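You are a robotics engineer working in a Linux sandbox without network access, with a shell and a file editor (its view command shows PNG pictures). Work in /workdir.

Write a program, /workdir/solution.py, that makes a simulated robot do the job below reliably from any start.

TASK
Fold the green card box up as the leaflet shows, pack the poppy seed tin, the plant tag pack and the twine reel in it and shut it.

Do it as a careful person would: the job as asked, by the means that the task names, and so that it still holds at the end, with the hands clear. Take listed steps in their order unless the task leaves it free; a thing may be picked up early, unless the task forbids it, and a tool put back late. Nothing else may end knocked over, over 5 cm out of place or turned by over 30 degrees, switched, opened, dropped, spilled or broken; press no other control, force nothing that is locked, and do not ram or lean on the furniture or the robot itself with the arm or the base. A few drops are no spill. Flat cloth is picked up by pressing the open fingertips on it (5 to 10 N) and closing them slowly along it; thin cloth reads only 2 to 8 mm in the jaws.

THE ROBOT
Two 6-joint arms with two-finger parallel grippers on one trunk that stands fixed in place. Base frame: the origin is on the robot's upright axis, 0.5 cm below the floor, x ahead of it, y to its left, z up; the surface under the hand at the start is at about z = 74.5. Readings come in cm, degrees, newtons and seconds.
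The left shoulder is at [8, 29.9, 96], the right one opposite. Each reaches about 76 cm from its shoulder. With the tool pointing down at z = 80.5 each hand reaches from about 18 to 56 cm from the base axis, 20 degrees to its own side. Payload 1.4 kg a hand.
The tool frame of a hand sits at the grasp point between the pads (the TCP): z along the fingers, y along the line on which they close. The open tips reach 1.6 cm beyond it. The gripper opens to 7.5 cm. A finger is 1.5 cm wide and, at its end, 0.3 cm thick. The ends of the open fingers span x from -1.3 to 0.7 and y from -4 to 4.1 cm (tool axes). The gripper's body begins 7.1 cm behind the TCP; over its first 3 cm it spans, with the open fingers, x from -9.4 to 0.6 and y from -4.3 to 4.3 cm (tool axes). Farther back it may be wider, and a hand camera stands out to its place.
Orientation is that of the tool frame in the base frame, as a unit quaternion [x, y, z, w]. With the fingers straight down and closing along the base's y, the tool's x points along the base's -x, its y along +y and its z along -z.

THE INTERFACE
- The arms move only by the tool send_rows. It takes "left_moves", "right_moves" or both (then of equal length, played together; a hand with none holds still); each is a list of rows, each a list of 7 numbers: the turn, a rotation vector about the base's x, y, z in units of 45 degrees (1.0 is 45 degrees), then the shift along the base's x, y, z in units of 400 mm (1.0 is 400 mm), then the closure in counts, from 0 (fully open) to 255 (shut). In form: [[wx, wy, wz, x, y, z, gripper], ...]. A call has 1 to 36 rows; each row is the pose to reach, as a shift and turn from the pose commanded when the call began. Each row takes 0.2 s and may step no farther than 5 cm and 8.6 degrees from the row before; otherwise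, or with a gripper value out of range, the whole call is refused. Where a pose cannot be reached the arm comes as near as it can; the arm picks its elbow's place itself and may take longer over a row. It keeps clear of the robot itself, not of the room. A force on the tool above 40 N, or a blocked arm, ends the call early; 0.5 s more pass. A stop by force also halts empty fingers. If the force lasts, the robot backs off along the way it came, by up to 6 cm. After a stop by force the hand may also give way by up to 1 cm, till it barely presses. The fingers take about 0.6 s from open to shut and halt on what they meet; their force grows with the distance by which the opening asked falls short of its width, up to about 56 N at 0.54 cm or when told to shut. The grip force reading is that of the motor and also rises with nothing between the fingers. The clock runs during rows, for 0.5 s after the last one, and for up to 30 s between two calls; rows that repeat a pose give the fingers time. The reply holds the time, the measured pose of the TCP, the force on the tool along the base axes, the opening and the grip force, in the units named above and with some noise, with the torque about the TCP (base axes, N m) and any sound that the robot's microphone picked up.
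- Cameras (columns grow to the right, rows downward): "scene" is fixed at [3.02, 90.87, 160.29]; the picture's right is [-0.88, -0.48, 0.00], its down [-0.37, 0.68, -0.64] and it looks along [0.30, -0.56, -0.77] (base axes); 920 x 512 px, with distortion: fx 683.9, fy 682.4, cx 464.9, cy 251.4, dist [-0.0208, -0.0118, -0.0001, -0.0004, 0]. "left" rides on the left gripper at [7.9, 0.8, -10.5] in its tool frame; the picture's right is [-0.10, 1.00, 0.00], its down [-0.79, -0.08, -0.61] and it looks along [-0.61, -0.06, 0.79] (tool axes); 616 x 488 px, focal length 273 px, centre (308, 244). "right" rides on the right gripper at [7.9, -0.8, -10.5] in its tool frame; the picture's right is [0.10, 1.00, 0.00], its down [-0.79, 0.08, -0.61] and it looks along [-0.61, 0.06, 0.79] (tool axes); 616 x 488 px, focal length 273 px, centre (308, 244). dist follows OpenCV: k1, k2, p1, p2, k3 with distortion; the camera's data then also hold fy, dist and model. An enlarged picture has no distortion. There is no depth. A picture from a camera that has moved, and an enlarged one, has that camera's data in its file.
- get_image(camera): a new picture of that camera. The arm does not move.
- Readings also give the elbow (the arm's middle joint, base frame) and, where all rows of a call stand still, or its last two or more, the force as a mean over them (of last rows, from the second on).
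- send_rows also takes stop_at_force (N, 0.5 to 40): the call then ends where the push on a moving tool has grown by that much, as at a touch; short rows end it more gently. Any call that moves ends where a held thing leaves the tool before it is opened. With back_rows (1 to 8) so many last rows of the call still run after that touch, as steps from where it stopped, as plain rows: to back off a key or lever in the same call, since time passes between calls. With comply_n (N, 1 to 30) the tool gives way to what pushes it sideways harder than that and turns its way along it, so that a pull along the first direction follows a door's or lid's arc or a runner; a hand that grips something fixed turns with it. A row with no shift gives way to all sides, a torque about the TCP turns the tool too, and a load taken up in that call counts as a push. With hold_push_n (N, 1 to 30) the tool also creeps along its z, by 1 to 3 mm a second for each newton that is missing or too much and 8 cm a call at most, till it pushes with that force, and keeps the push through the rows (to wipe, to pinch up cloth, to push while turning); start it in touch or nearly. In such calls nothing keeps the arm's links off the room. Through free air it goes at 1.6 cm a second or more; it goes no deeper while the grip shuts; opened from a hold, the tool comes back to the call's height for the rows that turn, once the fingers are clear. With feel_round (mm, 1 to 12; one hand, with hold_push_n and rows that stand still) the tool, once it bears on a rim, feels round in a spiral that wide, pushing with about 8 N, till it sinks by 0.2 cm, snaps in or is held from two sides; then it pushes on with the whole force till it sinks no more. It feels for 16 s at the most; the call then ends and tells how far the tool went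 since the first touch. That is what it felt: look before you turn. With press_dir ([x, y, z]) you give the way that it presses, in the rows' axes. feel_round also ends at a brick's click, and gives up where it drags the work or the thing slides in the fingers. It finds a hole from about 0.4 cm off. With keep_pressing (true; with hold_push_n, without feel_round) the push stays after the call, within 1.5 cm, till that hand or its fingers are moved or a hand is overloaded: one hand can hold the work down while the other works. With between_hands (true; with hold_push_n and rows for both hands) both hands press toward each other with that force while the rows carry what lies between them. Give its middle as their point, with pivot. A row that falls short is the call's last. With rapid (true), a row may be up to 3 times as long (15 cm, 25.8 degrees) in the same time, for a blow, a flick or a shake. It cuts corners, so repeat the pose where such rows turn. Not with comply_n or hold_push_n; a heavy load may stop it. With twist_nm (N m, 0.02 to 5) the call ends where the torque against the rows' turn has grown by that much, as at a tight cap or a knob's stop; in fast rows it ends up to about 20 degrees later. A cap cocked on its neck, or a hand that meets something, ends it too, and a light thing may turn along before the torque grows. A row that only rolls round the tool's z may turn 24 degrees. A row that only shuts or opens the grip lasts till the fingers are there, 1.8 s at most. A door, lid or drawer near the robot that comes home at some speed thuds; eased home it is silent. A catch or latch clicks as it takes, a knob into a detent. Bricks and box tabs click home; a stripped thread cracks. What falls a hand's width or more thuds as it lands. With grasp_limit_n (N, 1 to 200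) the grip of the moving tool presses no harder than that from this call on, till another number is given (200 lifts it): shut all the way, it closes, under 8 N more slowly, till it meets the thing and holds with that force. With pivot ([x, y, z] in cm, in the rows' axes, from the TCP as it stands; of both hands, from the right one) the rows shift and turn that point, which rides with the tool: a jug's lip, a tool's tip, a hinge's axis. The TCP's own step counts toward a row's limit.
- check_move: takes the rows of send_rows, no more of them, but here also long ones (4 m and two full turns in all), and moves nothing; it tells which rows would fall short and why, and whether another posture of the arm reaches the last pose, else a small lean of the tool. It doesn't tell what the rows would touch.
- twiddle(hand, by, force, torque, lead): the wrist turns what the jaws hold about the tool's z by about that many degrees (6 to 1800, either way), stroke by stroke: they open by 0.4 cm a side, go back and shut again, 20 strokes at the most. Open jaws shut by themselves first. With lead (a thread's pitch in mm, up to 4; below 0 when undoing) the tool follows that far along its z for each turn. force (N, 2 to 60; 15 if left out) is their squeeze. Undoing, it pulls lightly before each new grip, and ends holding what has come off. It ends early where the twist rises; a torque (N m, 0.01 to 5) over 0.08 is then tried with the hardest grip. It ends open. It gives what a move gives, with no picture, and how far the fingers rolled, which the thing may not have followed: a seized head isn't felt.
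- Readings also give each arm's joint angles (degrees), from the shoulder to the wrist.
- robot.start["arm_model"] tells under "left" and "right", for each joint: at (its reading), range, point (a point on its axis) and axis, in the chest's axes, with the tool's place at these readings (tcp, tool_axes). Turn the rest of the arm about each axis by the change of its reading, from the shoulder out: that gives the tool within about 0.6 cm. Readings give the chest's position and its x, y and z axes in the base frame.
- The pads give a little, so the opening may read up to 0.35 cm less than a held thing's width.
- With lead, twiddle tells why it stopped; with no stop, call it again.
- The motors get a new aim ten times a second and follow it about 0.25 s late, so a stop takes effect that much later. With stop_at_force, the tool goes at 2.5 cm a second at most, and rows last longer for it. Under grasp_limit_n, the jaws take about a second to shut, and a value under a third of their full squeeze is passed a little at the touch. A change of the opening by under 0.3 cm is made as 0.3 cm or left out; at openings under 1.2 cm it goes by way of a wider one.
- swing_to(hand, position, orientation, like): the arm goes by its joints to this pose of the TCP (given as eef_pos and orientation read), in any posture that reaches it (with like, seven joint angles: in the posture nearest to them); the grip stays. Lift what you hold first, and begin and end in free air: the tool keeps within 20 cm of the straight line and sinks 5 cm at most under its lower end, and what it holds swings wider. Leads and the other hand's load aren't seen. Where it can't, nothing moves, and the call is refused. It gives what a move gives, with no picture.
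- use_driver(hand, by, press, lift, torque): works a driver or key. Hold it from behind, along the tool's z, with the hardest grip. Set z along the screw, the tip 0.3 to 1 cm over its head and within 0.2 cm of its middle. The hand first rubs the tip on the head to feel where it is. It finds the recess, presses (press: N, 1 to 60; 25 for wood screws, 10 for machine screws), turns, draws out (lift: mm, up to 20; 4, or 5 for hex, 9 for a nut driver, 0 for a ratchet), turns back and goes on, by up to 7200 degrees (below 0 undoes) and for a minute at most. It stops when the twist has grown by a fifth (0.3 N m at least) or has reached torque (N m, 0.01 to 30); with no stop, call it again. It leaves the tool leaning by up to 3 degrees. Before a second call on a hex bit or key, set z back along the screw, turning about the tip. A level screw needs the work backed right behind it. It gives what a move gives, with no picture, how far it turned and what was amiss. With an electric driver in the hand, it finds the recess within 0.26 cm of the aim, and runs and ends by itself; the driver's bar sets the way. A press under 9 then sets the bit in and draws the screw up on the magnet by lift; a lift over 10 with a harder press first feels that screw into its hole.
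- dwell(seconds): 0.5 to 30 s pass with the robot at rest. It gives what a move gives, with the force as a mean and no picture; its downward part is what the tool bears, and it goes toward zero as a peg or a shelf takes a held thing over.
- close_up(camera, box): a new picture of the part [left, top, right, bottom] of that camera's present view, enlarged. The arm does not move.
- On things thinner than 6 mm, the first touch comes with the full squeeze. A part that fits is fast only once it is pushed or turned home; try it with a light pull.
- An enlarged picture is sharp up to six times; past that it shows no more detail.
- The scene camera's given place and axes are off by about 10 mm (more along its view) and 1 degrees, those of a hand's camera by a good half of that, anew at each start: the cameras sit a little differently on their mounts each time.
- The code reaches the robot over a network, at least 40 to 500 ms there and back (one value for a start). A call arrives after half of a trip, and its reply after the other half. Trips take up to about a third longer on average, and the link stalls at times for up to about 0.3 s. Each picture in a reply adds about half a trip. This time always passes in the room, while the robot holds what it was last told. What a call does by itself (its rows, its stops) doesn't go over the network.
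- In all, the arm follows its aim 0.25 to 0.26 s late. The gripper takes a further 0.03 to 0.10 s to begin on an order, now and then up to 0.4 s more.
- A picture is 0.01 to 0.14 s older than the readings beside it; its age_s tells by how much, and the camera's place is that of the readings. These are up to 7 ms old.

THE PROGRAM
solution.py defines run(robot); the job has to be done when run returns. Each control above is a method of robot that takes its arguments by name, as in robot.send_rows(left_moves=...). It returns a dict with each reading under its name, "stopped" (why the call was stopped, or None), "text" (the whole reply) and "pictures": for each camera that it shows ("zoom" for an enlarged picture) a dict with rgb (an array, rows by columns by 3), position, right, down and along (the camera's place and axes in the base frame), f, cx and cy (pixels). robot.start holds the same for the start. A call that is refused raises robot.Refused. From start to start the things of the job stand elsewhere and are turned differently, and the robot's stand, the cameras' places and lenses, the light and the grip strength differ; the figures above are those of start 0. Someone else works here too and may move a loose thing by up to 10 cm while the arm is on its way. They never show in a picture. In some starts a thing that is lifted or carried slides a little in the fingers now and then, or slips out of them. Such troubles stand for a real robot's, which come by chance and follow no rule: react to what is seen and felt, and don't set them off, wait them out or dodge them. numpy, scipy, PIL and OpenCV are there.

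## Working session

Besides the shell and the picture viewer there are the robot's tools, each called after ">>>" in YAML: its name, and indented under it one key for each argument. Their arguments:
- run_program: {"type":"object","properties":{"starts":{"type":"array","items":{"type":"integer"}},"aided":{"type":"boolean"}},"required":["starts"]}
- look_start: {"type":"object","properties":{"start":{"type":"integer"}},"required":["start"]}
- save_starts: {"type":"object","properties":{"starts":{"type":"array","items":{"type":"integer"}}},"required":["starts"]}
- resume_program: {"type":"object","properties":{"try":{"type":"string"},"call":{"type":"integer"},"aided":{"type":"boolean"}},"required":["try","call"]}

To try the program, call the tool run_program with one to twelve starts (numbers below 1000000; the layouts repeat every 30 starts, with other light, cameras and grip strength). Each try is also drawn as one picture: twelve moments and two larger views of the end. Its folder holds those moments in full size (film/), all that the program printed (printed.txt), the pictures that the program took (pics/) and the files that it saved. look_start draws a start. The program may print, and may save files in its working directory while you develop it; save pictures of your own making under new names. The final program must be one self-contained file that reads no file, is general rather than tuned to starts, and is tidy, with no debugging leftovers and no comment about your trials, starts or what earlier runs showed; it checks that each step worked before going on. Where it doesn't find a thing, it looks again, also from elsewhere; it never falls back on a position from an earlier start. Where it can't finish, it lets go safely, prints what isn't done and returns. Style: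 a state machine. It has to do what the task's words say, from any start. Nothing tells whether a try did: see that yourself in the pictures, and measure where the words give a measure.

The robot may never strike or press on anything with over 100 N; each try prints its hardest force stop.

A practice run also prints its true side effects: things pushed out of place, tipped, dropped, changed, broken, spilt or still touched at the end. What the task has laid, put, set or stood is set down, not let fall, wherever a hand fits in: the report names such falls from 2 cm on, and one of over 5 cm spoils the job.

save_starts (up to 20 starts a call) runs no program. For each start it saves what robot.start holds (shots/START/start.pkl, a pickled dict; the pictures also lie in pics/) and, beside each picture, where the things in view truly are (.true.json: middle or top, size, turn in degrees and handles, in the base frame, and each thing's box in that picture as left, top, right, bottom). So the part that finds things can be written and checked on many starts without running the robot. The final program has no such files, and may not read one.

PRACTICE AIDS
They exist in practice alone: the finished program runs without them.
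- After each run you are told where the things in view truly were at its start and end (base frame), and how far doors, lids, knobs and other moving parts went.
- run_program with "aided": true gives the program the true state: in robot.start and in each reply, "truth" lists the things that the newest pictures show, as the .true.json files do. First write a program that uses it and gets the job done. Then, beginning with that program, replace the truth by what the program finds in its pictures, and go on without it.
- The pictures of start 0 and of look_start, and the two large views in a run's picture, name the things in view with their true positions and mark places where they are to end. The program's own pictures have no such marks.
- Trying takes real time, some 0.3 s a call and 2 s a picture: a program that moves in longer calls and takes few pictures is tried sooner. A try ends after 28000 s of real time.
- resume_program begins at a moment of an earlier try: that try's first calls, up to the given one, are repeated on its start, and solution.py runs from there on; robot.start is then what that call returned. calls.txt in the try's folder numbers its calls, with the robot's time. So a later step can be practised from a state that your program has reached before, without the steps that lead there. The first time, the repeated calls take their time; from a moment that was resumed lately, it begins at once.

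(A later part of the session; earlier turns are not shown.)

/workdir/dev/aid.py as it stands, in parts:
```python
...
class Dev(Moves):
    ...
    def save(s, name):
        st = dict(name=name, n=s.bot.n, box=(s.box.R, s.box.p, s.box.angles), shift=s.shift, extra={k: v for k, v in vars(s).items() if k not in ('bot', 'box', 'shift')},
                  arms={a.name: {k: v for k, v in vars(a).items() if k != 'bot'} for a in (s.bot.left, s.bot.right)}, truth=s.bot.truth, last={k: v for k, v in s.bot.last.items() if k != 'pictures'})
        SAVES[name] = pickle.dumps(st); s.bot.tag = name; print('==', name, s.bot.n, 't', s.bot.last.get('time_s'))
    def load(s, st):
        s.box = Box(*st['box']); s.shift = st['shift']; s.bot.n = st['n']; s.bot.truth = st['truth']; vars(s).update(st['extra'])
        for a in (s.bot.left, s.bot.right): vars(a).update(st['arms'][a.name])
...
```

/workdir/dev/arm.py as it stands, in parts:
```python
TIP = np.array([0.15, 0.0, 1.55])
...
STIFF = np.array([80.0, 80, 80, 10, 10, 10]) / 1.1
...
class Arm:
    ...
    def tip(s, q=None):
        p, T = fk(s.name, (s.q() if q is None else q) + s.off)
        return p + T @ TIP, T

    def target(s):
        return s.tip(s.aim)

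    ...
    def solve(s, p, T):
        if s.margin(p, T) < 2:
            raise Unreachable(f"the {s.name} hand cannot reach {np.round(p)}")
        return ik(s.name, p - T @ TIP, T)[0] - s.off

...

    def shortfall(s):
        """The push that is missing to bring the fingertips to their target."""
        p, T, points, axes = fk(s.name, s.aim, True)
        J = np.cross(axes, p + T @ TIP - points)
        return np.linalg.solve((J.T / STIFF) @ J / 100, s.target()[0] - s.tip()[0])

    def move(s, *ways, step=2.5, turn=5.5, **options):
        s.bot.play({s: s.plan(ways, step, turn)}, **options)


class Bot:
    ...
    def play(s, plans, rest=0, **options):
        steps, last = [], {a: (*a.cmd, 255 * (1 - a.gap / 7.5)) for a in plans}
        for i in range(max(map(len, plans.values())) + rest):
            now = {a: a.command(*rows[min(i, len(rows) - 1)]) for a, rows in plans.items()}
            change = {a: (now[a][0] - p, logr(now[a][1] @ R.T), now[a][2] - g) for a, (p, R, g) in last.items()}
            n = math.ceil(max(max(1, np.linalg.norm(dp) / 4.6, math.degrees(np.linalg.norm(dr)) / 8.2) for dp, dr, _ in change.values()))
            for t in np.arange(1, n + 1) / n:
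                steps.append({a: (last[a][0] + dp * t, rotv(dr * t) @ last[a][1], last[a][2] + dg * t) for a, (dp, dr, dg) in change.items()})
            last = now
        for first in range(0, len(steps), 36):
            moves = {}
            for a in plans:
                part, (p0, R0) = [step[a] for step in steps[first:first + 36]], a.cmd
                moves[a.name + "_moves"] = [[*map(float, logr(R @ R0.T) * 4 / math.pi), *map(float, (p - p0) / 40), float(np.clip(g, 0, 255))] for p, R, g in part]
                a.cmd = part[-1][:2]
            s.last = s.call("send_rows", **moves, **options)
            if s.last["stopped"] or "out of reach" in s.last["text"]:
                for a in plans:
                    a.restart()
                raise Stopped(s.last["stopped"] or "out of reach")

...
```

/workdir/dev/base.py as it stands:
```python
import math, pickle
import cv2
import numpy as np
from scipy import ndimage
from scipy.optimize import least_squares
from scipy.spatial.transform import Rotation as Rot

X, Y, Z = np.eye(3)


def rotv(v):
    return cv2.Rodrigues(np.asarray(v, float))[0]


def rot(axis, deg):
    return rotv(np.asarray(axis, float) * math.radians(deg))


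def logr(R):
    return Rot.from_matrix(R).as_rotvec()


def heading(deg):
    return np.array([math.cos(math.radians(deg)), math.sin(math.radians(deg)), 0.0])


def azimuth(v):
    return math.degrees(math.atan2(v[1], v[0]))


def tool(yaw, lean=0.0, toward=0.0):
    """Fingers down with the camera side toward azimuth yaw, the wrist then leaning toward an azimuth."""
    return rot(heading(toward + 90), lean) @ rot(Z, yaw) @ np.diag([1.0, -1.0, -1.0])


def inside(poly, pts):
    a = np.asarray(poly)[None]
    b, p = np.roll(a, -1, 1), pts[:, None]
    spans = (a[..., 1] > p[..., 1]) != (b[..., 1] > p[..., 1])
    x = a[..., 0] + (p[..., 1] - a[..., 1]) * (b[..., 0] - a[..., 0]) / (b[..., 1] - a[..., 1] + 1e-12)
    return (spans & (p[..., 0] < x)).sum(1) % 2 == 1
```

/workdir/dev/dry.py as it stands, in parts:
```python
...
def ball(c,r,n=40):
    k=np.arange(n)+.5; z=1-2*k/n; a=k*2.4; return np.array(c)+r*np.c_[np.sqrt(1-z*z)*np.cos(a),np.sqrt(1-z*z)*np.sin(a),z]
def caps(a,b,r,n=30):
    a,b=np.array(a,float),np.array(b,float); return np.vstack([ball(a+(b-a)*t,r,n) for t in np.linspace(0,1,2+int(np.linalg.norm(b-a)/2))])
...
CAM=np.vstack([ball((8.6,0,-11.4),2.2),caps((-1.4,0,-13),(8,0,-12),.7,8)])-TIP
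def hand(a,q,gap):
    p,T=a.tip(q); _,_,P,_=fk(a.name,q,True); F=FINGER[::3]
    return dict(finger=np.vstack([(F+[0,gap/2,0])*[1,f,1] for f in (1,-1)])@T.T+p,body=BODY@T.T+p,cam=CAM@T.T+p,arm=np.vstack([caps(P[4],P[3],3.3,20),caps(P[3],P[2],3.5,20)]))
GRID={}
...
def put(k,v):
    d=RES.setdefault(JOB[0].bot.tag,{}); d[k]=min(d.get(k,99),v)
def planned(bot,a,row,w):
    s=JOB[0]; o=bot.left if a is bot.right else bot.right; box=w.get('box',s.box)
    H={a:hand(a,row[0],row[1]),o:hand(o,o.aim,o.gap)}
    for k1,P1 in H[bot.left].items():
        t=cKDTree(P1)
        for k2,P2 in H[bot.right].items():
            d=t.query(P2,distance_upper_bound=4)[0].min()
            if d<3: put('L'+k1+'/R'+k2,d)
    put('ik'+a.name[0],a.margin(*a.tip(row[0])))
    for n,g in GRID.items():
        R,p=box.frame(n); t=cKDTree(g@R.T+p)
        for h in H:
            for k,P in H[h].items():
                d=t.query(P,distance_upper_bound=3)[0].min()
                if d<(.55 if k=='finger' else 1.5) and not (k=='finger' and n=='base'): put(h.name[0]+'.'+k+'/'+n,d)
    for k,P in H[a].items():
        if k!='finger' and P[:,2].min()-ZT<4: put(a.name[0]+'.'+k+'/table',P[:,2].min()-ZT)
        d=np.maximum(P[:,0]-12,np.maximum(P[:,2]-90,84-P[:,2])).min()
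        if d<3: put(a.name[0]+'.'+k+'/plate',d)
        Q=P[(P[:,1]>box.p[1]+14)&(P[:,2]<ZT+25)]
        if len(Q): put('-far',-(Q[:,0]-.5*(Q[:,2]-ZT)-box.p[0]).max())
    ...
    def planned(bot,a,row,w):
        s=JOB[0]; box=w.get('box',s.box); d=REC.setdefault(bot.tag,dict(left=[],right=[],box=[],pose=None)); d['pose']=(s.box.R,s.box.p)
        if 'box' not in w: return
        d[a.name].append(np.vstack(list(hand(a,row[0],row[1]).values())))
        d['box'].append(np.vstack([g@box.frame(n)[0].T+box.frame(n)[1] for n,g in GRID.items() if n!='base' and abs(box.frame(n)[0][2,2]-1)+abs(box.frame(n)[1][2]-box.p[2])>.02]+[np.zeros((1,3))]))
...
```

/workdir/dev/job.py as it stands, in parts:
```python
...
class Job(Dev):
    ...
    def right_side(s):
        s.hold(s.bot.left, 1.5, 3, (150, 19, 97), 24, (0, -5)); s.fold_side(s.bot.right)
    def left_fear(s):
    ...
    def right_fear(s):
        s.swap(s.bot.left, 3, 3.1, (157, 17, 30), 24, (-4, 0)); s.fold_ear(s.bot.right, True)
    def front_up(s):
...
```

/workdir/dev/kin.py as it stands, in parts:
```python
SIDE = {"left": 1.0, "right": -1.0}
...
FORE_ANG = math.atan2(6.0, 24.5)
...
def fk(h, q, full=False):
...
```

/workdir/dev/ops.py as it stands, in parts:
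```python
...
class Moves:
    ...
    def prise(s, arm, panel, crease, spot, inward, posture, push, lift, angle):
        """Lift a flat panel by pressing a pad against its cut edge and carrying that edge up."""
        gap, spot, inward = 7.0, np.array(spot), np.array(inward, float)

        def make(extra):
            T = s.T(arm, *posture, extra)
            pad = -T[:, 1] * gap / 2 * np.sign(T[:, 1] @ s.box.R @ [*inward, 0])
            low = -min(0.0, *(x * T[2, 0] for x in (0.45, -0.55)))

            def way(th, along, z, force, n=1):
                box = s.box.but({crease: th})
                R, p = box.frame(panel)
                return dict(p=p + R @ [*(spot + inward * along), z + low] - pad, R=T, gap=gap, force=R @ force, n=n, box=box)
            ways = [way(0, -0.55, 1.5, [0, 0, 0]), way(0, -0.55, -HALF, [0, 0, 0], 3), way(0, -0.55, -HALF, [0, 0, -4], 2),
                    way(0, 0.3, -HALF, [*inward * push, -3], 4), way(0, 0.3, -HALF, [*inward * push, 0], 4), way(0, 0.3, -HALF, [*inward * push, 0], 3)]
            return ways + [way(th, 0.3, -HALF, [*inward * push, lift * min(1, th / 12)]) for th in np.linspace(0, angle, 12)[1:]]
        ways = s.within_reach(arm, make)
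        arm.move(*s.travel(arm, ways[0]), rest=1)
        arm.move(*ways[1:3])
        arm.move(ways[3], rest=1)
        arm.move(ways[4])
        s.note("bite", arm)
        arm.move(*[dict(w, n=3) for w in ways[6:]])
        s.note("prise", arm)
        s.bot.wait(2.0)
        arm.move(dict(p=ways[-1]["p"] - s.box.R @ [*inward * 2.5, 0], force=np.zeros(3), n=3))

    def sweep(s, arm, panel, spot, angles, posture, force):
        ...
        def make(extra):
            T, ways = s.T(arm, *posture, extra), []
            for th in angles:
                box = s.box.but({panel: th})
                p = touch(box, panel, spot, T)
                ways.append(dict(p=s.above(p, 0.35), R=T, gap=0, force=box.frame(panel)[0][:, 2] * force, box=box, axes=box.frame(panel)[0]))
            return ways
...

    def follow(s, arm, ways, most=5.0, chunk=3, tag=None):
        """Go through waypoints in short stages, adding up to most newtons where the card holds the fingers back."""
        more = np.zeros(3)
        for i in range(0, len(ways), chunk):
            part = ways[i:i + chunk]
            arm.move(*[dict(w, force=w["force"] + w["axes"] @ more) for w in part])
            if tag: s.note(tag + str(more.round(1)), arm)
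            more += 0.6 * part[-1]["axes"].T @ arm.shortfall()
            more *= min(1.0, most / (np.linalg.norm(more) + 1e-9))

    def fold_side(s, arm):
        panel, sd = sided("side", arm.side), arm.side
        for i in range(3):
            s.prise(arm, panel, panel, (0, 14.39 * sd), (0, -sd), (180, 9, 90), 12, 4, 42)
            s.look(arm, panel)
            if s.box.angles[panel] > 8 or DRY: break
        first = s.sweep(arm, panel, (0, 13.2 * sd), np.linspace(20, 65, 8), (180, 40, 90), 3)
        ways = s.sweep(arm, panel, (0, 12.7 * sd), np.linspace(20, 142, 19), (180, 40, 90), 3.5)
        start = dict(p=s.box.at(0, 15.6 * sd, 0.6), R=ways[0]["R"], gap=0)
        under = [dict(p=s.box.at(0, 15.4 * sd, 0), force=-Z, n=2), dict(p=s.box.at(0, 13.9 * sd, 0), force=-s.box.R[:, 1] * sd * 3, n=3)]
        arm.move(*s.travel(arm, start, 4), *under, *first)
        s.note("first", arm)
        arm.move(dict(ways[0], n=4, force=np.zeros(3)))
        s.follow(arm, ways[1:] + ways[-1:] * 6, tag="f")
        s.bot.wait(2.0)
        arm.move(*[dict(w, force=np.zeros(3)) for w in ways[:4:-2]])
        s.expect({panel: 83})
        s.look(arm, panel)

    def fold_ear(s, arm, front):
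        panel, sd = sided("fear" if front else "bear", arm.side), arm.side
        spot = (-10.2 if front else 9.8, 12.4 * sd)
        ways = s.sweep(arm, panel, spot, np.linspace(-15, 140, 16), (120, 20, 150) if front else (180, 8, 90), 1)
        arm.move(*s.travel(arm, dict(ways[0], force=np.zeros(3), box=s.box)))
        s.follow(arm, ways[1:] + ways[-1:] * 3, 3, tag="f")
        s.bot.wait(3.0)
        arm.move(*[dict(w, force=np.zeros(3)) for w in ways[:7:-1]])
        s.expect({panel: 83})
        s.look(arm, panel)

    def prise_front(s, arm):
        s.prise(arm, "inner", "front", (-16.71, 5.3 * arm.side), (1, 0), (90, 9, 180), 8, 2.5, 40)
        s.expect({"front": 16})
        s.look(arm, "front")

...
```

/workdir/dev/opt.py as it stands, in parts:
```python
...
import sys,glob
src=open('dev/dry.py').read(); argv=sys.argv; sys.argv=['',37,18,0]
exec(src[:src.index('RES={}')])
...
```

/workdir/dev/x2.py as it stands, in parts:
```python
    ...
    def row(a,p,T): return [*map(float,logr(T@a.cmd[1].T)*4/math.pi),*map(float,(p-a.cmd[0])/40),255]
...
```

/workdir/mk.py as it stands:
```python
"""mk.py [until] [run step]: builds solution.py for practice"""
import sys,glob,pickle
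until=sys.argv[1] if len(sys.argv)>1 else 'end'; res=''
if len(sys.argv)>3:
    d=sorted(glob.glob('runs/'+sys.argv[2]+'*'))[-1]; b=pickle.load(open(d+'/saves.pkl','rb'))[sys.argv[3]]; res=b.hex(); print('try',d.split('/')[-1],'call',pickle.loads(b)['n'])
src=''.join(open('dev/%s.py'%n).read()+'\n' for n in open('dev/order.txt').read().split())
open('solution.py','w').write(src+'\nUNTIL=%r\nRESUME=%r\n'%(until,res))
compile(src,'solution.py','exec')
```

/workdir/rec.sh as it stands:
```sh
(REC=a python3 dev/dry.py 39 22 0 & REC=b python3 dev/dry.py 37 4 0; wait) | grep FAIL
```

```bash
cd /workdir && cat > dev/fitcol.py <<'E'
exec(open('dev/base.py').read()+open('dev/kin.py').read())
import re
from scipy.optimize import minimize
np.set_printoptions(suppress=True,precision=1,linewidth=160)
D=pickle.load(open('runs/023_start17/col.pkl','rb'))
NAMES='upper elbow fore j4 j45 motor body finger cam'.split()
def parts(h,q):
    p,T,P,A=fk(h,q,True); f=P[3]-P[2]; f/=np.linalg.norm(f); up=np.cross(f,A[1]); ex=f*math.cos(FORE_ANG)-up*math.sin(FORE_ANG); t=lambda *x:p+T@x
    S=[(P[1],P[2]),(P[2]-2*A[1],P[2]+2*A[1]),(P[3]-ex*18,P[3]),(P[3]-2*A[1],P[3]+2*A[1]),(P[3],P[4]),(P[4],t(-4.4,0,-10)),(t(-4.4,-2,-8.6),t(-4.4,2,-8.6)),(t(-2,0,-5),p),(t(8.6,0,-11.4),)*2]
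    return np.array([np.linspace(a,b,10) for a,b in S])
Xs=[];Ys=[]
for ql,qr,t in D[:700]:
    if 'body' in t or 'row 1' in t: continue
    a,b=parts('left',ql),parts('right',qr)
    Xs.append(np.linalg.norm(a[:,None,:,None]-b[None,:,None],axis=4).min((2,3))); Ys.append('other arm' in t)
Xs=np.array(Xs);Ys=np.array(Ys); print(len(Ys),Ys.sum())
def m(r): return (Xs-r[:,None]-r[None]).min((1,2))
def loss(r): return np.minimum(np.logaddexp(0,np.where(Ys,1,-1)*m(r)/.5),5).sum()
r=min((minimize(loss,np.random.uniform(3,6,9),method='Powell') for i in range(4)),key=lambda f:f.fun).x
print(dict(zip(NAMES,r.round(1))),loss(r)); M=m(r)
print('hit with margin',np.sort(M[Ys])[::-1][:30]); print('free with',np.sort(M[~Ys])[:30])
for i in np.argsort(-M*Ys)[:10]:
    k=np.unravel_index((Xs[i]-r[:,None]-r[None]).argmin(),(9,9)); print(round(M[i],1),NAMES[k[0]],NAMES[k[1]],end='; ')
print()
F=[]
for i,(ql,qr,t) in enumerate(D[700:]):
    h,q=(('left',ql),('right',qr))[i%2]; p,T,P,_=fk(h,q,True); a=parts(h,q)
    body=np.array([(x,y,z) for x in (-9.4,.6) for y in (-4.3,4.3) for z in (-7.1,-10.1)])@T.T+p
    F.append(['body' in t,i%2,min(a[3:6,:,0].min()-3.3,body[:,0].min(),(p+T[:,2]*1.6)[0]-.5),a[8,0,0]-2.2,a[8,0,2],np.linalg.norm(a[3:6,:,:2]-[6,30*SIDE[h]],axis=2).min(),q[1],q[2],q[3]])
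F=np.array(F); H=F[:,0]>0
print('hit, far'); G=F[H]; print(G[np.argsort(-np.minimum(G[:,2],G[:,3]))[:22]])
print('free, near'); G=F[~H]; print(G[np.argsort(np.minimum(G[:,2],G[:,3]))[:8]])
E
python3 dev/fitcol.py
```

```text
656 232
{'upper': np.float64(3.5), 'elbow': np.float64(2.5), 'fore': np.float64(6.2), 'j4': np.float64(0.7), 'j45': np.float64(6.9), 'motor': np.float64(2.9), 'body': np.float64(-3.1), 'finger': np.float64(1.4), 'cam': np.float64(1.4)} 149.74307226165342
hit with margin [ 5.1  4.3  4.3  3.8  2.9  2.4  1.9  1.9  1.8  1.7  1.7  1.5  1.5  1.2  1.   0.8  0.7  0.6  0.5  0.5  0.5  0.4  0.3  0.3  0.2  0.2  0.2 -0.  -0.  -0.1]
free with [-3.4 -2.1 -2.1 -1.6 -1.6 -1.5 -1.4 -1.4 -1.3 -1.2 -1.  -0.9 -0.8 -0.8 -0.6 -0.6 -0.6 -0.5 -0.4 -0.4 -0.3 -0.2 -0.1  0.1  0.2  0.2  0.4  0.4  0.4  0.4]
5.1 j45 fore; 4.3 j45 j45; 4.3 finger j45; 3.8 finger j45; 2.9 j45 j45; 2.4 cam j45; 1.9 j45 j45; 1.9 cam j45; 1.8 j45 j45; 1.7 j45 j45; 
hit, far
[[  1.    1.   18.6  16.   85.5  19.4  18.4 151.7  14.1]
 [  1.    0.   19.9  15.7  80.3  17.7  15.7 158.3 -20.9]
 [  1.    1.   25.   15.6  80.6  33.9  46.2 106.   46.8]
 [  1.    0.   18.3  14.8  86.1  18.    1.1 154.8   4.5]
 [  1.    0.   15.4  14.4  88.5  21.7  10.8 147.1  22.2]
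 [  1.    0.   22.9  14.4  86.5  46.5  71.9  49.8  77.5]
 [  1.    1.   15.9  14.3  83.1  17.4   9.9 158.4  -3.3]
 [  1.    1.   14.1  19.6  90.7  30.   21.1 125.4  32.3]
 [  1.    0.   14.1  14.4  90.7  19.5  42.8 129.4  53. ]
 [  1.    1.   14.1  14.   97.8  30.1  35.1 108.5  65.4]
 [  1.    1.   14.   23.3  88.1  36.2  34.3 109.4  24.1]
 [  1.    1.   14.   21.1  79.5  26.7  23.8 136.1   8.7]
 [  1.    1.   14.   19.   90.9  31.   42.3 109.4  52.4]
 [  1.    1.   13.9  16.6  96.3  27.3  42.4 109.1  71.9]
 [  1.    0.   13.8  22.4  89.8  20.2   4.5 149.5  19.9]
 [  1.    1.   16.4  13.8  86.4  36.9  39.5 107.9  33.5]
 [  1.    0.   13.7  23.2  86.   14.8   6.9 164.2   9.4]
 [  1.    1.   21.1  13.6  86.2  27.2  23.9 134.8  21.3]
 [  1.    0.   13.3  17.7  92.3  20.2  28.  128.3  67.4]
 [  1.    0.   14.2  13.2  92.7  39.6  55.1  79.6  69.7]
 [  1.    0.   13.2  15.6  82.1  36.7  42.3 109.4  13.8]
 [  1.    1.   13.8  13.1  88.9  21.1  16.  145.   26.5]]
free, near
[[  0.    1.    7.1   2.9  92.5  36.8  25.9  97.7  59.1]
 [  0.    1.    3.7   9.2  99.   29.5  11.2 119.4  49.9]
 [  0.    1.    5.   10.8  93.9  39.5  36.   97.1  44.9]
 [  0.    1.    9.2   5.1  89.2  20.7  -2.2 144.6   8.9]
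 [  0.    1.    5.2  11.5  94.3  19.5 -11.8 140.5  23.9]
 [  0.    1.    9.3   5.6  99.5  16.5 -19.8 145.1  50.2]
 [  0.    0.   12.3   6.   98.3  19.9 -11.7 138.5  45.7]
 [  0.    0.   14.8   6.1  96.5  33.5  19.6 110.2  49. ]]
```

```bash
cd /workdir && cat > dev/fitcol.py <<'E'
exec(open('dev/base.py').read()+open('dev/kin.py').read())
from scipy.optimize import minimize
np.set_printoptions(suppress=True,precision=1,linewidth=160)
D=pickle.load(open('runs/023_start17/col.pkl','rb'))
def frames(h,q):
    p,T,P,A=fk(h,q,True); out=[]
    for a,b in ((1,2),(2,3),(3,4)):
        x=P[b]-P[a]; x/=np.linalg.norm(x); out.append(np.c_[x,A[1],np.cross(x,A[1]),P[b]])
    return np.array(out+[np.c_[T,p]])
S0=[(0,-14,0,0,3.5),(0,-7,0,0,3.5),(0,0,2,0,4),(0,0,-2,0,4),(1,-20,0,4,4),(1,-14,0,3,3.5),(1,-7,0,2,3.5),(1,0,2,0,4),(1,0,-2,0,4),(2,0,0,4,4),(2,0,0,7,4),(2,-3,0,0,3.5),(2,0,0,-2,3),
 (3,-4.4,0,-16.6,3.5),(3,-4.4,0,-12.5,3.5),(3,-2,2.5,-8.6,2.5),(3,-2,-2.5,-8.6,2.5),(3,-7,2.5,-8.6,2.5),(3,-7,-2.5,-8.6,2.5),(3,-2,0,-4.5,2.2),(3,-.7,0,-1.5,1.4),(3,0,0,.8,1),(3,8.6,0,-11.4,2.8),(3,3,0,-12.5,1.5)]
S0=np.array(S0,float); K=S0[:,0].astype(int)
FL=[];FR=[];Y_=[]
for ql,qr,t in D[:700]:
    if 'body' in t or 'row 1' in t: continue
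    FL.append(frames('left',ql)[K]); FR.append(frames('right',qr)[K]); Y_.append('other arm' in t)
FL,FR,Y_=map(np.array,(FL,FR,Y_)); sg=np.where(Y_,1,-1)
def f(x,tau,ret=False):
    S=x.reshape(-1,4); a=np.einsum('nkij,kj->nki',FL[...,:3],S[:,:3])+FL[...,3]; b=np.einsum('nkij,kj->nki',FR[...,:3],S[:,:3])+FR[...,3]
    d=a[:,:,None]-b[:,None]; n=np.linalg.norm(d,axis=3); g=n-S[:,3][:,None]-S[:,3]
    m=g.min((1,2))
    if ret: return m
    w=np.exp(-(g-m[:,None,None])/.3); Zs=w.sum((1,2)); w/=Zs[:,None,None]; m=m-.3*np.log(Zs)
    pr=1/(1+np.exp(np.clip(sg*m/tau,-30,30))); eps=np.where(Y_,.03,.001); L=-np.log(pr+eps).sum(); dm=pr*(1-pr)/(pr+eps)*sg/tau
    w=w*dm[:,None,None]; u=d/n[...,None]*w[...,None]
    G=np.c_[np.einsum('nkij,nki->kj',FL[...,:3],u.sum(2))-np.einsum('nkij,nki->kj',FR[...,:3],u.sum(1)),-w.sum((0,1))-w.sum((0,2))]
    e=S-S0[:,1:]; return L+.25*(e**2).sum(),(G+.5*e).ravel()
x=S0[:,1:].ravel()
for tau in (1,.5,.3): x=minimize(f,x,args=(tau,),jac=True,method='L-BFGS-B',options=dict(maxiter=120)).x
M=f(x,1,True); print('hit with margin',np.sort(M[Y_])[::-1][:24]); print('free with',np.sort(M[~Y_])[:12]); S=np.c_[K,x.reshape(-1,4)].round(1); print(S.tolist()); np.save('dev/spheres.npy',S)
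E
python3 dev/fitcol.py
```

```text
hit with margin [ 3.9  2.6  2.5  1.7  1.7  0.9  0.6  0.4  0.3  0.2  0.2  0.2  0.1  0.  -0.  -0.1 -0.2 -0.2 -0.2 -0.3 -0.3 -0.3 -0.3 -0.4]
free with [-0.4 -0.2 -0.1 -0.   0.   0.1  0.1  0.1  0.2  0.2  0.3  0.3]
[[0.0, -14.0, -0.0, -0.0, 3.5], [0.0, -7.2, 0.2, -1.0, 4.2], [0.0, -0.0, 2.0, -0.0, 4.0], [0.0, -0.0, -1.7, 0.2, 3.6], [1.0, -19.8, -0.6, 3.6, 4.6], [1.0, -13.2, 1.8, 4.3, 6.1], [1.0, -6.9, 0.2, 0.5, 3.9], [1.0, -0.2, 1.8, -0.5, 3.7], [1.0, -0.2, -1.6, 3.1, 4.6], [2.0, 0.3, 0.4, 4.6, 3.5], [2.0, 0.6, -0.8, 6.3, 3.6], [2.0, -3.9, -0.9, -0.5, 4.2], [2.0, -0.3, 1.1, -4.0, 3.5], [3.0, -3.9, 0.3, -16.8, 3.7], [3.0, -4.0, 0.0, -12.9, 2.9], [3.0, -2.6, 1.8, -9.3, 1.1], [3.0, -1.4, -2.8, -7.2, 1.4], [3.0, -6.5, 1.6, -8.6, 0.5], [3.0, -6.9, -3.8, -6.4, 1.3], [3.0, -1.5, 1.0, -4.8, 1.8], [3.0, -0.5, -0.3, -1.5, 0.9], [3.0, -0.0, -0.1, 0.8, 0.9], [3.0, 8.8, -0.7, -11.5, 1.1], [3.0, 2.3, 0.2, -12.7, 1.3]]
```

```bash
cd /workdir && python3 - <<'E'
s=open('dev/dry.py').read()
s=s.replace("def hand(a,q,gap):","""SPH=np.load('dev/spheres.npy')[:15]; SPTS=[np.vstack([ball(x[1:4],x[4],70) for x in SPH if x[0]==k]) for k in range(4)]
SPTS=[P[np.min([np.linalg.norm(P-x[1:4],axis=1)-x[4] for x in SPH if x[0]==k],0)>-.01] for k,P in enumerate(SPTS)]
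def links(h,q):
    p,T,P,A=fk(h,q,True); out=[SPTS[3]@T.T+p]
    for k,(a,b) in enumerate(((1,2),(2,3),(3,4))):
        x=P[b]-P[a]; x/=np.linalg.norm(x); out.append(SPTS[k]@np.array([x,A[1],np.cross(x,A[1])])+P[b])
    return np.vstack(out)
def hand(a,q,gap):""").replace("arm=np.vstack([caps(P[4],P[3],3.3,20),caps(P[3],P[2],3.5,20)])","arm=links(a.name,q)")
s=s.replace("d=np.maximum(P[:,0]-12,np.maximum(P[:,2]-90,84-P[:,2])).min()","d=np.maximum(P[:,0]-14,np.maximum(P[:,2]-91,80-P[:,2])).min()")
open('dev/dry.py','w').write(s)
s=open('dev/ops.py').read()
s=s.replace("force=R @ force, n=n, box=box)","force=R @ force, n=n, box=box, axes=R)")
s=s.replace("        arm.move(*[dict(w, n=3) for w in ways[6:]])\n","        s.follow(arm, [dict(w, n=2) for w in ways[6:] + ways[-1:] * 3], 5, 2, 'p', (0, 0, 1))\n")
s=s.replace("most=5.0, chunk=3, tag=None):","most=5.0, chunk=3, tag=None, free=(1, 1, 1)):").replace("more += 0.6 * part[-1][\"axes\"].T @ arm.shortfall()","more += 0.6 * arm.shortfall(part[-1][\"axes\"], free)")
s=s.replace('''            T, ways = s.T(arm, *posture, extra), []
            for th in angles:
                box = s.box.but({panel: th})
''','''            ways = []
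            for th in angles:
                box, T = s.box.but({panel: th}), s.T(arm, *(posture(th) if callable(posture) else posture), extra)
''')
s=s.replace('''spot = (-10.2 if front else 9.8, 12.4 * sd)''','''spot = (-11.0 if front else 10.5, 10.5 * sd)''').replace("(120, 20, 150) if front else","(lambda th: (120, np.interp(th, [20, 90], [32, 15]), np.interp(th, [20, 90], [100, 160]))) if front else")
open('dev/ops.py','w').write(s)
s=open('dev/arm.py').read()
s=s.replace("def shortfall(s):","def shortfall(s, along, free):").replace("        return np.linalg.solve((J.T / STIFF) @ J / 100, s.target()[0] - s.tip()[0])","""        J, error = J @ along * free, (s.target()[0] - s.tip()[0]) @ along * free
        return np.linalg.solve((J.T / STIFF) @ J / 100 + 0.02 * np.eye(3), error)""")
open('dev/arm.py','w').write(s)
E
python3 mk.py; python3 dev/dry.py 38.5 18 0 right_side; bash rec.sh; python3 dev/opt.py left front_up,front_roll,right_fear -2 6 -3 7 &  python3 dev/opt.py left right_side -2 6 0 8; wait
```

```text
right_side ikl 23.0 -far -0.1 ikr 21.2 r.finger/side- 0.0 Lbody/Rfinger 2.6
left_side ikr 31.7 ikl 23.0 -far -8.4 r.body/side- 0.9 l.finger/side+ 0.0
left_fear ikl 18.6 r.body/side- 0.9 -far -6.1 l.finger/fear+ 0.1 Lfinger/Rbody 1.9 Lbody/Rbody 2.8
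right_fear ikl 11.8 r.body/side- 0.9 -far -3.5 ikr 28.7 r.finger/fear- 0.1 Lbody/Rbody 2.3 Lbody/Rfinger 2.0
front_up ikr 17.3 Larm/Rarm 0.1 r.arm/plate 2.1 r.finger/inner 0.1
front_roll Larm/Rarm 0.3 ikr 10.9 r.body/plate 0.8 r.finger/plate 2.7 r.arm/plate 0.2 r.finger/inner 0.1 r.finger/fear- 0.0 r.finger/front 0.2 r.finger/top 0.2
time 219
[  4.1   7.3 209.7   0.  170.2] [ 9.   9.   7.6 30.5]
[  5.    6.8 190.9   0.  176.4] [ 9.   9.   7.6 27.3]
[  1.4   7.1 211.4   0.  125.5] [ 9.   9.   7.6 33.9]
[  1.9   6.8 178.9   0.  177.4] [ 9.   9.   7.6 30.9]
[  4.4   4.6 150.8  16.6  93. ] [ 2.5  2.5  6.1 33.7]
[  6.    1.3 128.4  35.8  96.1] [ 2.6  2.6  3.1 39.2]
[  1.8   4.6 178.6  17.4  69.7] [ 2.3  2.3  5.1 26.7]
[  3.8   3.4 145.6  24.6  88.9] [ 2.6  2.6  5.2 33.1]
```

```bash
cd /workdir && sed -i 's/s.swap(s.bot.left, 3, 3.1, (157, 17, 30)/s.swap(s.bot.left, 1.8, 4.6, (175, 19, 75)/' dev/job.py && python3 mk.py end 019 right_side; python3 dev/dry.py 38.5 18 4 right_fear
```

```text
try 019_start17 call 26
right_fear ikl 22.6 r.body/side- 0.9 -far -3.8 ikr 21.4 r.finger/fear- 0.1 Lbody/Rfinger 2.9
front_up ikr 21.5 r.arm/plate 2.1 r.finger/inner 0.1
front_roll ikr 11.7 r.body/plate 0.8 r.finger/plate 2.6 r.arm/plate 0.4 r.finger/inner 0.1 l.cam/inner 1.2 r.finger/fear- 0.0 r.finger/front 0.2 r.finger/top 0.2
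time 218
```

>>> resume_program:
  try: "019_start17"
  call: 26
  aided: true

```text
start 17: the program ran to its end; ended at 69 s after 11 calls; force stops 0; side effects: swap box is still touched; swap box right side is still touched; picture: runs/024_start17/film.png
truly, at the start (base frame, cm): green card box middle [41.9, 22.7, 74.2], turned -90.0 degrees; poppy seed tin middle [33.4, -6.0, 75.4], turned -84.0 degrees; green card box inside top [42.1, 22.7, 74.3], turned -90.0 degrees; plant tag pack middle [41.6, -5.2, 75.3], turned -80.0 degrees; twine reel middle [49.8, -4.4, 75.5], turned -84.0 degrees; moisture meter middle [28.8, -59.5, 91.0], turned 96.0 degrees; seedling tray middle [56.1, -61.1, 93.2], turned 96.0 degrees; green card box inner wall middle [27.6, 22.7, 74.2], turned to 0.0 degrees (shut 90.0, open 0.0); green card box wall top middle [30.2, 22.7, 74.2], turned to -0.0 degrees (shut 90.0, open 0.0); green card box front wall middle [32.9, 22.7, 74.2], turned to -0.0 degrees (shut 90.0, open 0.0); green card box right front ear middle [32.7, 10.7, 74.2], turned to -0.0 degrees (shut 90.0, open 0.0); green card box right side middle [42.0, 10.7, 74.2], turned to 0.0 degrees (shut 90.0, open 0.0); green card box left front ear middle [32.6, 34.7, 74.2], turned to -0.0 degrees (shut 90.0, open 0.0); green card box left side middle [41.9, 34.8, 74.2], turned to 0.0 degrees (shut 90.0, open 0.0); green card box back wall middle [50.9, 22.8, 74.2], turned to -0.0 degrees (shut 90.0, open 0.0); green card box right back ear middle [50.9, 10.8, 74.2], turned to 0.0 degrees (shut 90.0, open 0.0)
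truly, at the end (base frame, cm): green card box middle [38.6, 18.3, 74.2], turned -86.0 degrees; poppy seed tin middle [33.4, -6.0, 75.4], turned -84.0 degrees; green card box inside top [38.8, 18.3, 74.3], turned -86.0 degrees; plant tag pack middle [41.6, -5.2, 75.3], turned -80.0 degrees; twine reel middle [49.8, -4.4, 75.5], turned -84.0 degrees; green card box right side middle [39.5, 6.3, 74.7], turned to 13.8 degrees (shut 90.0, open 0.0); green card box back wall middle [47.6, 18.9, 74.2], turned to 0.0 degrees (shut 90.0, open 0.0); green card box left side middle [37.8, 30.3, 74.2], turned to 0.0 degrees (shut 90.0, open 0.0); green card box right back ear middle [48.4, 7.0, 74.7], turned to 0.0 degrees (shut 90.0, open 0.0); green card box right front ear middle [30.2, 5.7, 74.7], turned to 0.0 degrees (shut 90.0, open 0.0); green card box front wall middle [29.6, 17.6, 74.2], turned to -0.0 degrees (shut 90.0, open 0.0); green card box left back ear middle [46.7, 30.9, 74.2], turned to 0.0 degrees (shut 90.0, open 0.0); goods tray middle [41.6, -5.2, 74.6], turned -84.0 degrees; green card box wall top middle [26.9, 17.5, 74.2], turned to 0.0 degrees (shut 90.0, open 0.0); green card box left front ear middle [28.6, 29.6, 74.2], turned to 0.0 degrees (shut 90.0, open 0.0); green card box inner wall middle [24.3, 17.3, 74.2], turned to -0.0 degrees (shut 90.0, open 0.0)
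truly, parts that move: green card box inner wall turns from 90 (shut) to 0 (open) degrees: 0 at the start, 0 to 0 on the way, -0 at the end; green card box wall top turns from 90 (shut) to 0 (open) degrees: -0 at the start, -0 to -0 on the way, 0 at the end; green card box front wall turns from 90 (shut) to 0 (open) degrees: -0 at the start, -0 to -0 on the way, -0 at the end; green card box right front ear turns from 90 (shut) to 0 (open) degrees: -0 at the start, -0 to -0 on the way, 0 at the end; green card box right side turns from 90 (shut) to 0 (open) degrees: 0 at the start, 0 to 13.8 on the way, 13.8 at the end; green card box left front ear turns from 90 (shut) to 0 (open) degrees: -0 at the start, -0 to -0 on the way, 0 at the end; green card box left side turns from 90 (shut) to 0 (open) degrees: 0 at the start, 0 to 0 on the way, 0 at the end; green card box back wall turns from 90 (shut) to 0 (open) degrees: -0 at the start, -0 to -0 on the way, 0 at the end
== right_side 26 t 50.0
31 bite r [ -0.1 -10.1   0.8] e [-0.1  0.5  0.4] F [ -4 -16   2] g 7.18 box (38.6, 18.2, -86.0, 0)
32 p[0. 0. 0.] r [ -0.1 -10.1   0.9] e [-0.1  0.5 -0.1] F [  2 -11  -2] g 7.18
33 p[0.  0.  0.1] r [ -0.  -10.    1.3] e [-0.   0.5 -0.3] F [ 7 -8 -3] g 7.18 side- 4
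34 p[0.  0.  0.2] r [ -0.  -10.1   1.6] e [-0.   0.3 -0.6] F [  1 -13  -1] g 7.22 side- 8 box (38.6, 18.3, -86.0, 0)
35 p[0.  0.  0.6] r [ -0.1 -10.    1.8] e [-0.1  0.1 -0.9] F [ -5 -20   1] g 7.22 side- 13
36 p[0.  0.  1.2] r [ -0.1 -10.    1.8] e [-0.1 -0.2 -1.3] F [ -4 -17   0] g 7.22 side- 14
FAIL right_side Stopped('out of reach')
```

```bash
cd /workdir && python3 - <<'E'
import pickle
L=pickle.load(open('runs/024_start17/log.pkl','rb'))
print([l for l in L[-1][3]['text'].split('\n') if 'reach' in l]); 
import numpy as np; np.set_printoptions(precision=1,suppress=True)
for l in L[-7:]: print(l[5]['right']['q'],l[5]['right']['aim'],l[3]['right_moment'])
E
```

```text
['right hand out of reach, approached as far as the arm can: row 2 (row 2: the arm would meet the other arm; short by 0.4 cm and 0.0 degrees)']
[42.8 69.4 45.9 58.6 82.3 39.7] [42.5 69.6 46.1 58.6 82.8 39. ] [-0.31, -0.05, 0.06]
[42.8 69.7 45.2 59.1 82.3 39.7] [42.5 69.2 45.6 59.6 82.8 39. ] [-0.27, -0.02, 0.07]
[42.8 69.6 45.2 59.1 82.3 39.7] [42.6 69.  44.7 60.7 82.9 39.1] [-0.23, 0.0, 0.07]
[42.8 69.5 44.4 60.  82.2 39.7] [42.8 69.  43.3 62.  82.9 39.3] [-0.22, -0.01, 0.1]
[42.8 69.6 43.6 60.9 82.3 39.7] [43.  69.4 41.3 63.6 82.9 39.5] [-0.13, 0.0, 0.08]
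[43.  70.  42.2 62.2 82.4 39.7] [43.2 70.1 38.8 65.4 82.9 39.8] [-0.18, -0.01, 0.08]
[43.1 70.9 40.3 63.6 82.8 40. ] [43.4 70.6 37.3 66.4 82.9 39.9] [-0.21, 0.0, 0.07]
```

```bash
cd /workdir && python3 - <<'E'
s=open('dev/dry.py').read()
s=s.replace("def planned(bot,a,row,w):\n    s=JOB[0]; o=","""def ghost(a,q,gap,force):
    p,T,P,A=fk(a.name,q,True); return hand(a,q+np.degrees((A*np.cross(p+T@TIP-P,force)).sum(1)/100/STIFF),gap)
def planned(bot,a,row,w):\n    s=JOB[0]; o=""")
s=s.replace("    put('ik'+a.name[0]","""    G=ghost(a,*row); t=cKDTree(np.vstack(list(G.values())))
    for k,O in (('ghost/real',H[o]),('ghost/ghost',ghost(o,o.aim,o.gap,o.force))):
        d=t.query(np.vstack(list(O.values())),distance_upper_bound=4)[0].min()
        if d<3: put(k,d)
    H[a]['g']=t.data
    put('ik'+a.name[0]""")
s=s.replace("            for k,P in H[h].items():\n","            for k,P in H[h].items():\n                if k=='g': continue\n").replace("if k!='finger' and P[:,2]","if k not in ('finger','g') and P[:,2]")
s=s.replace("d[a.name].append(np.vstack(list(hand(a,row[0],row[1]).values())))","d[a.name].append(np.vstack(list(hand(a,row[0],row[1]).values())+list(ghost(a,*row).values())))")
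open('dev/dry.py','w').write(s)
E
python3 mk.py end 019 right_side; python3 dev/dry.py 38.5 18 4 right_side | head -2;  sed -i 's/gap, spot, inward = 7.0/gap, spot, inward = 4.0/; s/(180, 9, 90), 12, 4, 42/(180, 12, 90), 11, 5, 42/; s/(90, 9, 180), 8, 2.5, 40/(90, 12, 180), 8, 2.5, 40/' dev/ops.py; sed -i 's/(150, 19, 97)/(160, 26, 97)/' dev/job.py;  python3 mk.py end 019 right_side; python3 dev/dry.py 38.5 18 4 right_side
```

```text
try 019_start17 call 26
right_side ikl 25.0 -far 1.0 ikr 16.9 ghost/ghost 0.1 r.finger/side- 0.0 ghost/real 0.1 Lbody/Rfinger 2.6
left_side ikr 25.0 ikl 25.0 -far -6.5 r.body/side- 0.9 l.finger/side+ 0.0
try 019_start17 call 26
right_side ikl 25.0 -far -0.3 ikr 24.4 r.finger/side- 0.0
left_side ikr 25.0 ikl 25.0 -far -6.5 r.body/side- 0.9 l.finger/side+ 0.0
left_fear ikl 16.6 r.body/side- 0.9 -far -4.4 l.finger/fear+ 0.1 ghost/real 1.8 Lfinger/Rbody 1.9 Lbody/Rbody 2.8
right_fear ikl 22.6 r.body/side- 0.9 -far -5.6 ikr 21.4 r.finger/fear- 0.1 Lbody/Rfinger 2.9 ghost/real 2.8
front_up ikr 25.0 ghost/ghost 2.1 r.body/plate 2.3 r.g/plate 0.1 r.arm/plate 0.4 r.finger/inner 0.1
front_roll ikr 11.7 r.body/plate 0.8 r.g/plate 0.4 r.finger/plate 2.6 r.arm/plate 0.4 r.finger/inner 0.1 l.cam/inner 1.2 ghost/real 2.7 r.finger/fear- 0.0 r.finger/front 0.2 r.finger/top 0.2 ghost/ghost 2.7
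time 217
```

>>> resume_program:
  try: "019_start17"
  call: 26
  aided: true

```text
start 17: the program ran to its end; ended at 213 s after 91 calls; force stops 0; side effects: swap box is still touched; picture: runs/025_start17/film.png
truly, at the start (base frame, cm): green card box middle [41.9, 22.7, 74.2], turned -90.0 degrees; poppy seed tin middle [33.4, -6.0, 75.4], turned -84.0 degrees; green card box inside top [42.1, 22.7, 74.3], turned -90.0 degrees; plant tag pack middle [41.6, -5.2, 75.3], turned -80.0 degrees; twine reel middle [49.8, -4.4, 75.5], turned -84.0 degrees; moisture meter middle [28.8, -59.5, 91.0], turned 96.0 degrees; seedling tray middle [56.1, -61.1, 93.2], turned 96.0 degrees; green card box inner wall middle [27.6, 22.7, 74.2], turned to 0.0 degrees (shut 90.0, open 0.0); green card box wall top middle [30.2, 22.7, 74.2], turned to -0.0 degrees (shut 90.0, open 0.0); green card box front wall middle [32.9, 22.7, 74.2], turned to -0.0 degrees (shut 90.0, open 0.0); green card box right front ear middle [32.7, 10.7, 74.2], turned to -0.0 degrees (shut 90.0, open 0.0); green card box right side middle [42.0, 10.7, 74.2], turned to 0.0 degrees (shut 90.0, open 0.0); green card box left front ear middle [32.6, 34.7, 74.2], turned to -0.0 degrees (shut 90.0, open 0.0); green card box left side middle [41.9, 34.8, 74.2], turned to 0.0 degrees (shut 90.0, open 0.0); green card box back wall middle [50.9, 22.8, 74.2], turned to -0.0 degrees (shut 90.0, open 0.0); green card box right back ear middle [50.9, 10.8, 74.2], turned to 0.0 degrees (shut 90.0, open 0.0)
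truly, at the end (base frame, cm): green card box middle [38.7, 18.4, 74.2], turned -85.0 degrees; poppy seed tin middle [33.4, -6.0, 75.4], turned -84.0 degrees; green card box inside top [38.9, 18.4, 74.3], turned -85.0 degrees; plant tag pack middle [41.6, -5.2, 75.3], turned -80.0 degrees; twine reel middle [49.8, -4.4, 75.5], turned -84.0 degrees; green card box left side middle [37.9, 28.6, 76.5], turned to 74.8 degrees (shut 90.0, open 0.0); green card box back wall middle [47.7, 19.1, 74.2], turned to 0.0 degrees (shut 90.0, open 0.0); green card box left back ear middle [46.8, 29.4, 76.4], turned to -1.4 degrees (shut 90.0, open 0.0); green card box inner wall middle [24.5, 17.2, 74.7], turned to 13.0 degrees (shut 90.0, open 0.0); green card box right front ear middle [30.4, 7.2, 76.4], turned to 6.8 degrees (shut 90.0, open 0.0); green card box wall top middle [27.1, 17.4, 74.2], turned to -1.3 degrees (shut 90.0, open 0.0); green card box left front ear middle [28.9, 27.1, 76.7], turned to 16.3 degrees (shut 90.0, open 0.0); green card box front wall middle [29.7, 17.6, 74.2], turned to 0.6 degrees (shut 90.0, open 0.0); green card box right side middle [39.6, 7.6, 76.2], turned to 61.3 degrees (shut 90.0, open 0.0); green card box lid middle [56.2, 19.8, 74.2], turned to 0.2 degrees (shut 90.0, open 0.0); green card box left lid wing middle [55.6, 30.8, 74.2], turned to 0.0 degrees (shut 90.0, open 0.0)
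truly, parts that move: green card box inner wall turns from 90 (shut) to 0 (open) degrees: 0 at the start, 0 to 13.2 on the way, 13 at the end; green card box wall top turns from 90 (shut) to 0 (open) degrees: -0 at the start, -1.3 to 12.6 on the way, -1.3 at the end; green card box front wall turns from 90 (shut) to 0 (open) degrees: -0 at the start, -11.4 to 3 on the way, 0.6 at the end; green card box right front ear turns from 90 (shut) to 0 (open) degrees: -0 at the start, -1.1 to 19.8 on the way, 6.8 at the end; green card box right side turns from 90 (shut) to 0 (open) degrees: 0 at the start, 0 to 134.8 on the way, 61.3 at the end; green card box left front ear turns from 90 (shut) to 0 (open) degrees: -0 at the start, -8.9 to 26.1 on the way, 16.3 at the end; green card box left side turns from 90 (shut) to 0 (open) degrees: 0 at the start, 0 to 138.8 on the way, 74.8 at the end; green card box back wall turns from 90 (shut) to 0 (open) degrees: -0 at the start, -0 to 3.2 on the way, 0 at the end
.2] e [-8.4  3.7  0.8] F [-15   0  30] g 0.0 fear+ 25 back 0 top 0 front 0 side+ 95 box (38.7, 18.3, -86.0, 0)
88 f[-0.9 -2.6  1.1] l [-11.5  10.    2.2] e [-8.4  3.6  0.8] F [-14   1  28] g 0.0
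90 look l [-11.1   9.5   1.6] e [-1.6  3.4  0.1] F [-3  5 10] g 0.0 fear+ 26 side+ 94
== right_fear 90 t 162.2
96 f[0. 0. 0.] r [-11.1  -9.7   0.8] e [0.1 0.2 0. ] F [-2 -4  0] g 0.0 fear- 14 side+ 80 side- 91 fear+ 16 box (38.6, 18.3, -86.0, 0)
97 f[-0.  -0.4 -0.2] r [-10.7  -9.    1.1] e [-0.  -1.4 -0.3] F [-2 -8  2] g 0.0 fear- 18 back 1 top 1 front -4 side- 105 inner 2 box (38.6, 18.3, -86.0, 1)
98 f[-0.7  0.6  0.5] r [-10.5  -9.1   1.6] e [-2.  -3.4 -0.2] F [ -7 -11   5] g 0.0 fear- 19 back 2 front -9 top 3 inner 4 side- 118 bear- -2 box (38.6, 18.3, -86.0, 2)
99 f[-1.4  2.   1.7] r [-10.3  -9.3   1.9] e [-5.  -3.9  0. ] F [-15 -13   8] g 0.0 fear- 20 back 3 front -11 inner 5 side- 123 bear- -4 box (38.6, 18.3, -86.0, 3)
100 f[-1.6  1.9  1.7] r [-10.2  -9.4   1.7] e [-7.1 -2.9  0.1] F [-15  -4  14] g 0.0 side- 122 box (38.7, 18.3, -86.0, 3)
101 f[-2.   1.8  1.3] r [-9.2 -9.6  1.7] e [-6.1 -3.1  0.1] F [-13  -6   9] g 0.0 fear- 13 back 2 side- 126 front -8 top 2 inner 4 bear- -3 box (38.7, 18.3, -86.0, 2)
103 look r [-9.5 -9.2  1.5] e [ 0.  -3.  -0.2] F [2 0 3] g 0.0 fear- 11 side- 120 front -5 inner 2 bear- -1 box (38.7, 18.4, -86.0, 1)
== front_up 103 t 189.8
107 bite r [-14.6  -5.5   0.7] e [-0.2 -0.2  0.1] F [-13  -7   3] g 4.1 inner 0 top 0 fear- 7 front 0 back 0 side- 77 box (38.7, 18.4, -86.0, 0)
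108 p[0. 0. 0.] r [-14.5  -5.5   1.3] e [-0.1 -0.2 -0.5] F [-10  -3  -2] g 4.1 front 2
109 p[0.  0.  0.7] r [-14.2  -5.5   2.7] e [-0.1 -0.2 -0.3] F [-10  -1  -2] g 4.1 inner 8 top 8 fear- 8 front 3 side- 67 box (38.7, 18.4, -85.0, 0)
110 p[0.  0.  1.1] r [-13.9  -5.6   3.5] e [-0.2 -0.3 -0.7] F [-9 -1 -1] g 4.1 side+ 78 inner 13 top 13 fear- 10 side- 61 box (38.8, 18.4, -85.0, 0)
111 p[0.  0.  1.8] r [-10.4  -5.6   5.7] e [ 2.7 -0.3  0.4] F [-1  0 -1] g 4.02 side+ 75 fear- 7 top -1 front 1 side- 60
112 p[0. 0. 0.] r [-7.5 -5.3  7. ] e [ 4.9 -0.   0.7] F [-2 -6 -1] g 4.02 side- 61
113 p[ 0.   0.  -3.3] r [-9.  -5.5  5.5] e [ 3.1 -0.2 -1.3] F [-1 -2  1] g 4.02
114 p[ 0.   0.  -4.3] r [-9.4 -5.5  5.3] e [ 2.7 -0.2 -1.5] F [-1 -2  1] g 4.02
114 prise r [-9.4 -5.5  5.3] e [ 2.7 -0.2 -1.5] F [-1 -2  1] g 4.02
116 look r [-14.   -4.9   6.7] e [ 0.6  0.4 -0.1] F [2 5 0] g 4.02 box (38.7, 18.4, -85.0, 0)
== front_roll 116 t 211.3
FAIL front_roll Stopped('out of reach')
```

```bash
cd /workdir && grep -E 'prise|look|^8[3-7]' runs/025_start17/printed.txt | head -12 | cut -c1-150
```

```text
38 prise r [  0.1 -10.5   3.7] e [0.1 0.6 0.4] F [ -2 -14   5] g 4.1
40 look r [  0.1 -13.2   2.7] e [ 0.1  0.4 -0.6] F [ 6  4 -2] g 4.02 side- 20
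52 look r [ -0.3 -11.7   1.9] e [-0.3 -0.2 -0.6] F [ 4  4 -1] g 0.0 side- 77 bear- -1 fear- -1
67 prise l [-0.3 10.9  3.6] e [-0.3 -0.2  0.3] F [ 0 12  4] g 4.1
69 look l [-0.4 13.4  3.2] e [-0.4 -0.2 -0. ] F [-3  0  1] g 4.02 side+ 18
81 look l [-0.  11.6  2.4] e [-0.  0. -0.] F [-3 -1  2] g 0.0 side+ 80 bear+ -1 fear+ -1
83 f[0. 0. 0.] l [-11.5   9.8   0.8] e [-0.4  0.1 -0. ] F [ 0  2 -2] g 0.0 fear+ 15 side+ 89 box (38.6, 18.3, -86.0, 0)
84 f[ 0.2 -0.5  0.3] l [-11.1   8.7   1.3] e [-0.4  1.2  0.1] F [-1  6  7] g 0.0 fear+ 25 back 1 top 2 front -2 side+ 98 box (38.6, 18.3, -86.0, 1)
85 f[-0.  -2.7  1.2] l [-11.1   8.3   1.7] e [-2.6  2.7  0.1] F [-11   7  21] g 0.0 fear+ 26 back 2 top 7 front -10 inner 1 side+ 112 bear+ -2 box (38
86 f[-0.2 -2.8  1.2] l [-11.3   9.    2.1] e [-6.1  3.8  0.5] F [-15   2  25] g 0.0 top 6 front -8 side+ 108 bear+ -1 box (38.6, 18.3, -86.0, 2)
87 f[-0.4 -2.7  1.3] l [-11.5  10.1   2.2] e [-8.4  3.7  0.8] F [-15   0  30] g 0.0 fear+ 25 back 0 top 0 front 0 side+ 95 box (38.7, 18.3, -86.0, 0)
90 look l [-11.1   9.5   1.6] e [-1.6  3.4  0.1] F [-3  5 10] g 0.0 fear+ 26 side+ 94
```

```bash
cd /workdir && python3 - <<'E'
s=open('dev/ops.py').read()
s=s.replace("(lambda th: (120, np.interp(th, [20, 90], [32, 15]), np.interp(th, [20, 90], [100, 160]))) if front else (180, 8, 90)","lambda th: (222, np.interp(th, [40, 110], [18, 0]), 100)")
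s=s.replace('ways[-1:] * 6, tag="f")','ways[-1:] * 6)')
open('dev/ops.py','w').write(s)
s=open('dev/arm.py').read()
s=s.replace('or "out of reach")','or s.last["text"].split("as far as the arm can: ")[1].split("\\n")[0])')
open('dev/arm.py','w').write(s)
E
python3 mk.py end 025 left_fear; python3 dev/dry.py 38.5 18 4 left_fear
```

```text
try 025_start17 call 81
left_fear ikl 30.3 r.body/side- 0.9 -far -4.4 l.finger/fear+ 0.1
right_fear ikl 25.0 r.body/side- 0.9 -far -5.6 ikr 21.4 r.finger/fear- 0.1
front_up ikr 25.0 r.cam/plate 1.4 r.g/plate 0.1 ghost/ghost 2.1 r.body/plate 2.3 r.arm/plate 0.4 r.finger/inner 0.1
front_roll ikr 11.7 r.body/plate 0.8 r.g/plate 0.4 r.finger/plate 2.6 r.arm/plate 0.4 r.finger/inner 0.1 l.cam/inner 1.2 ghost/real 2.7 r.finger/fear- 0.0 r.finger/front 0.2 r.finger/top 0.2 ghost/ghost 2.7
time 220
```

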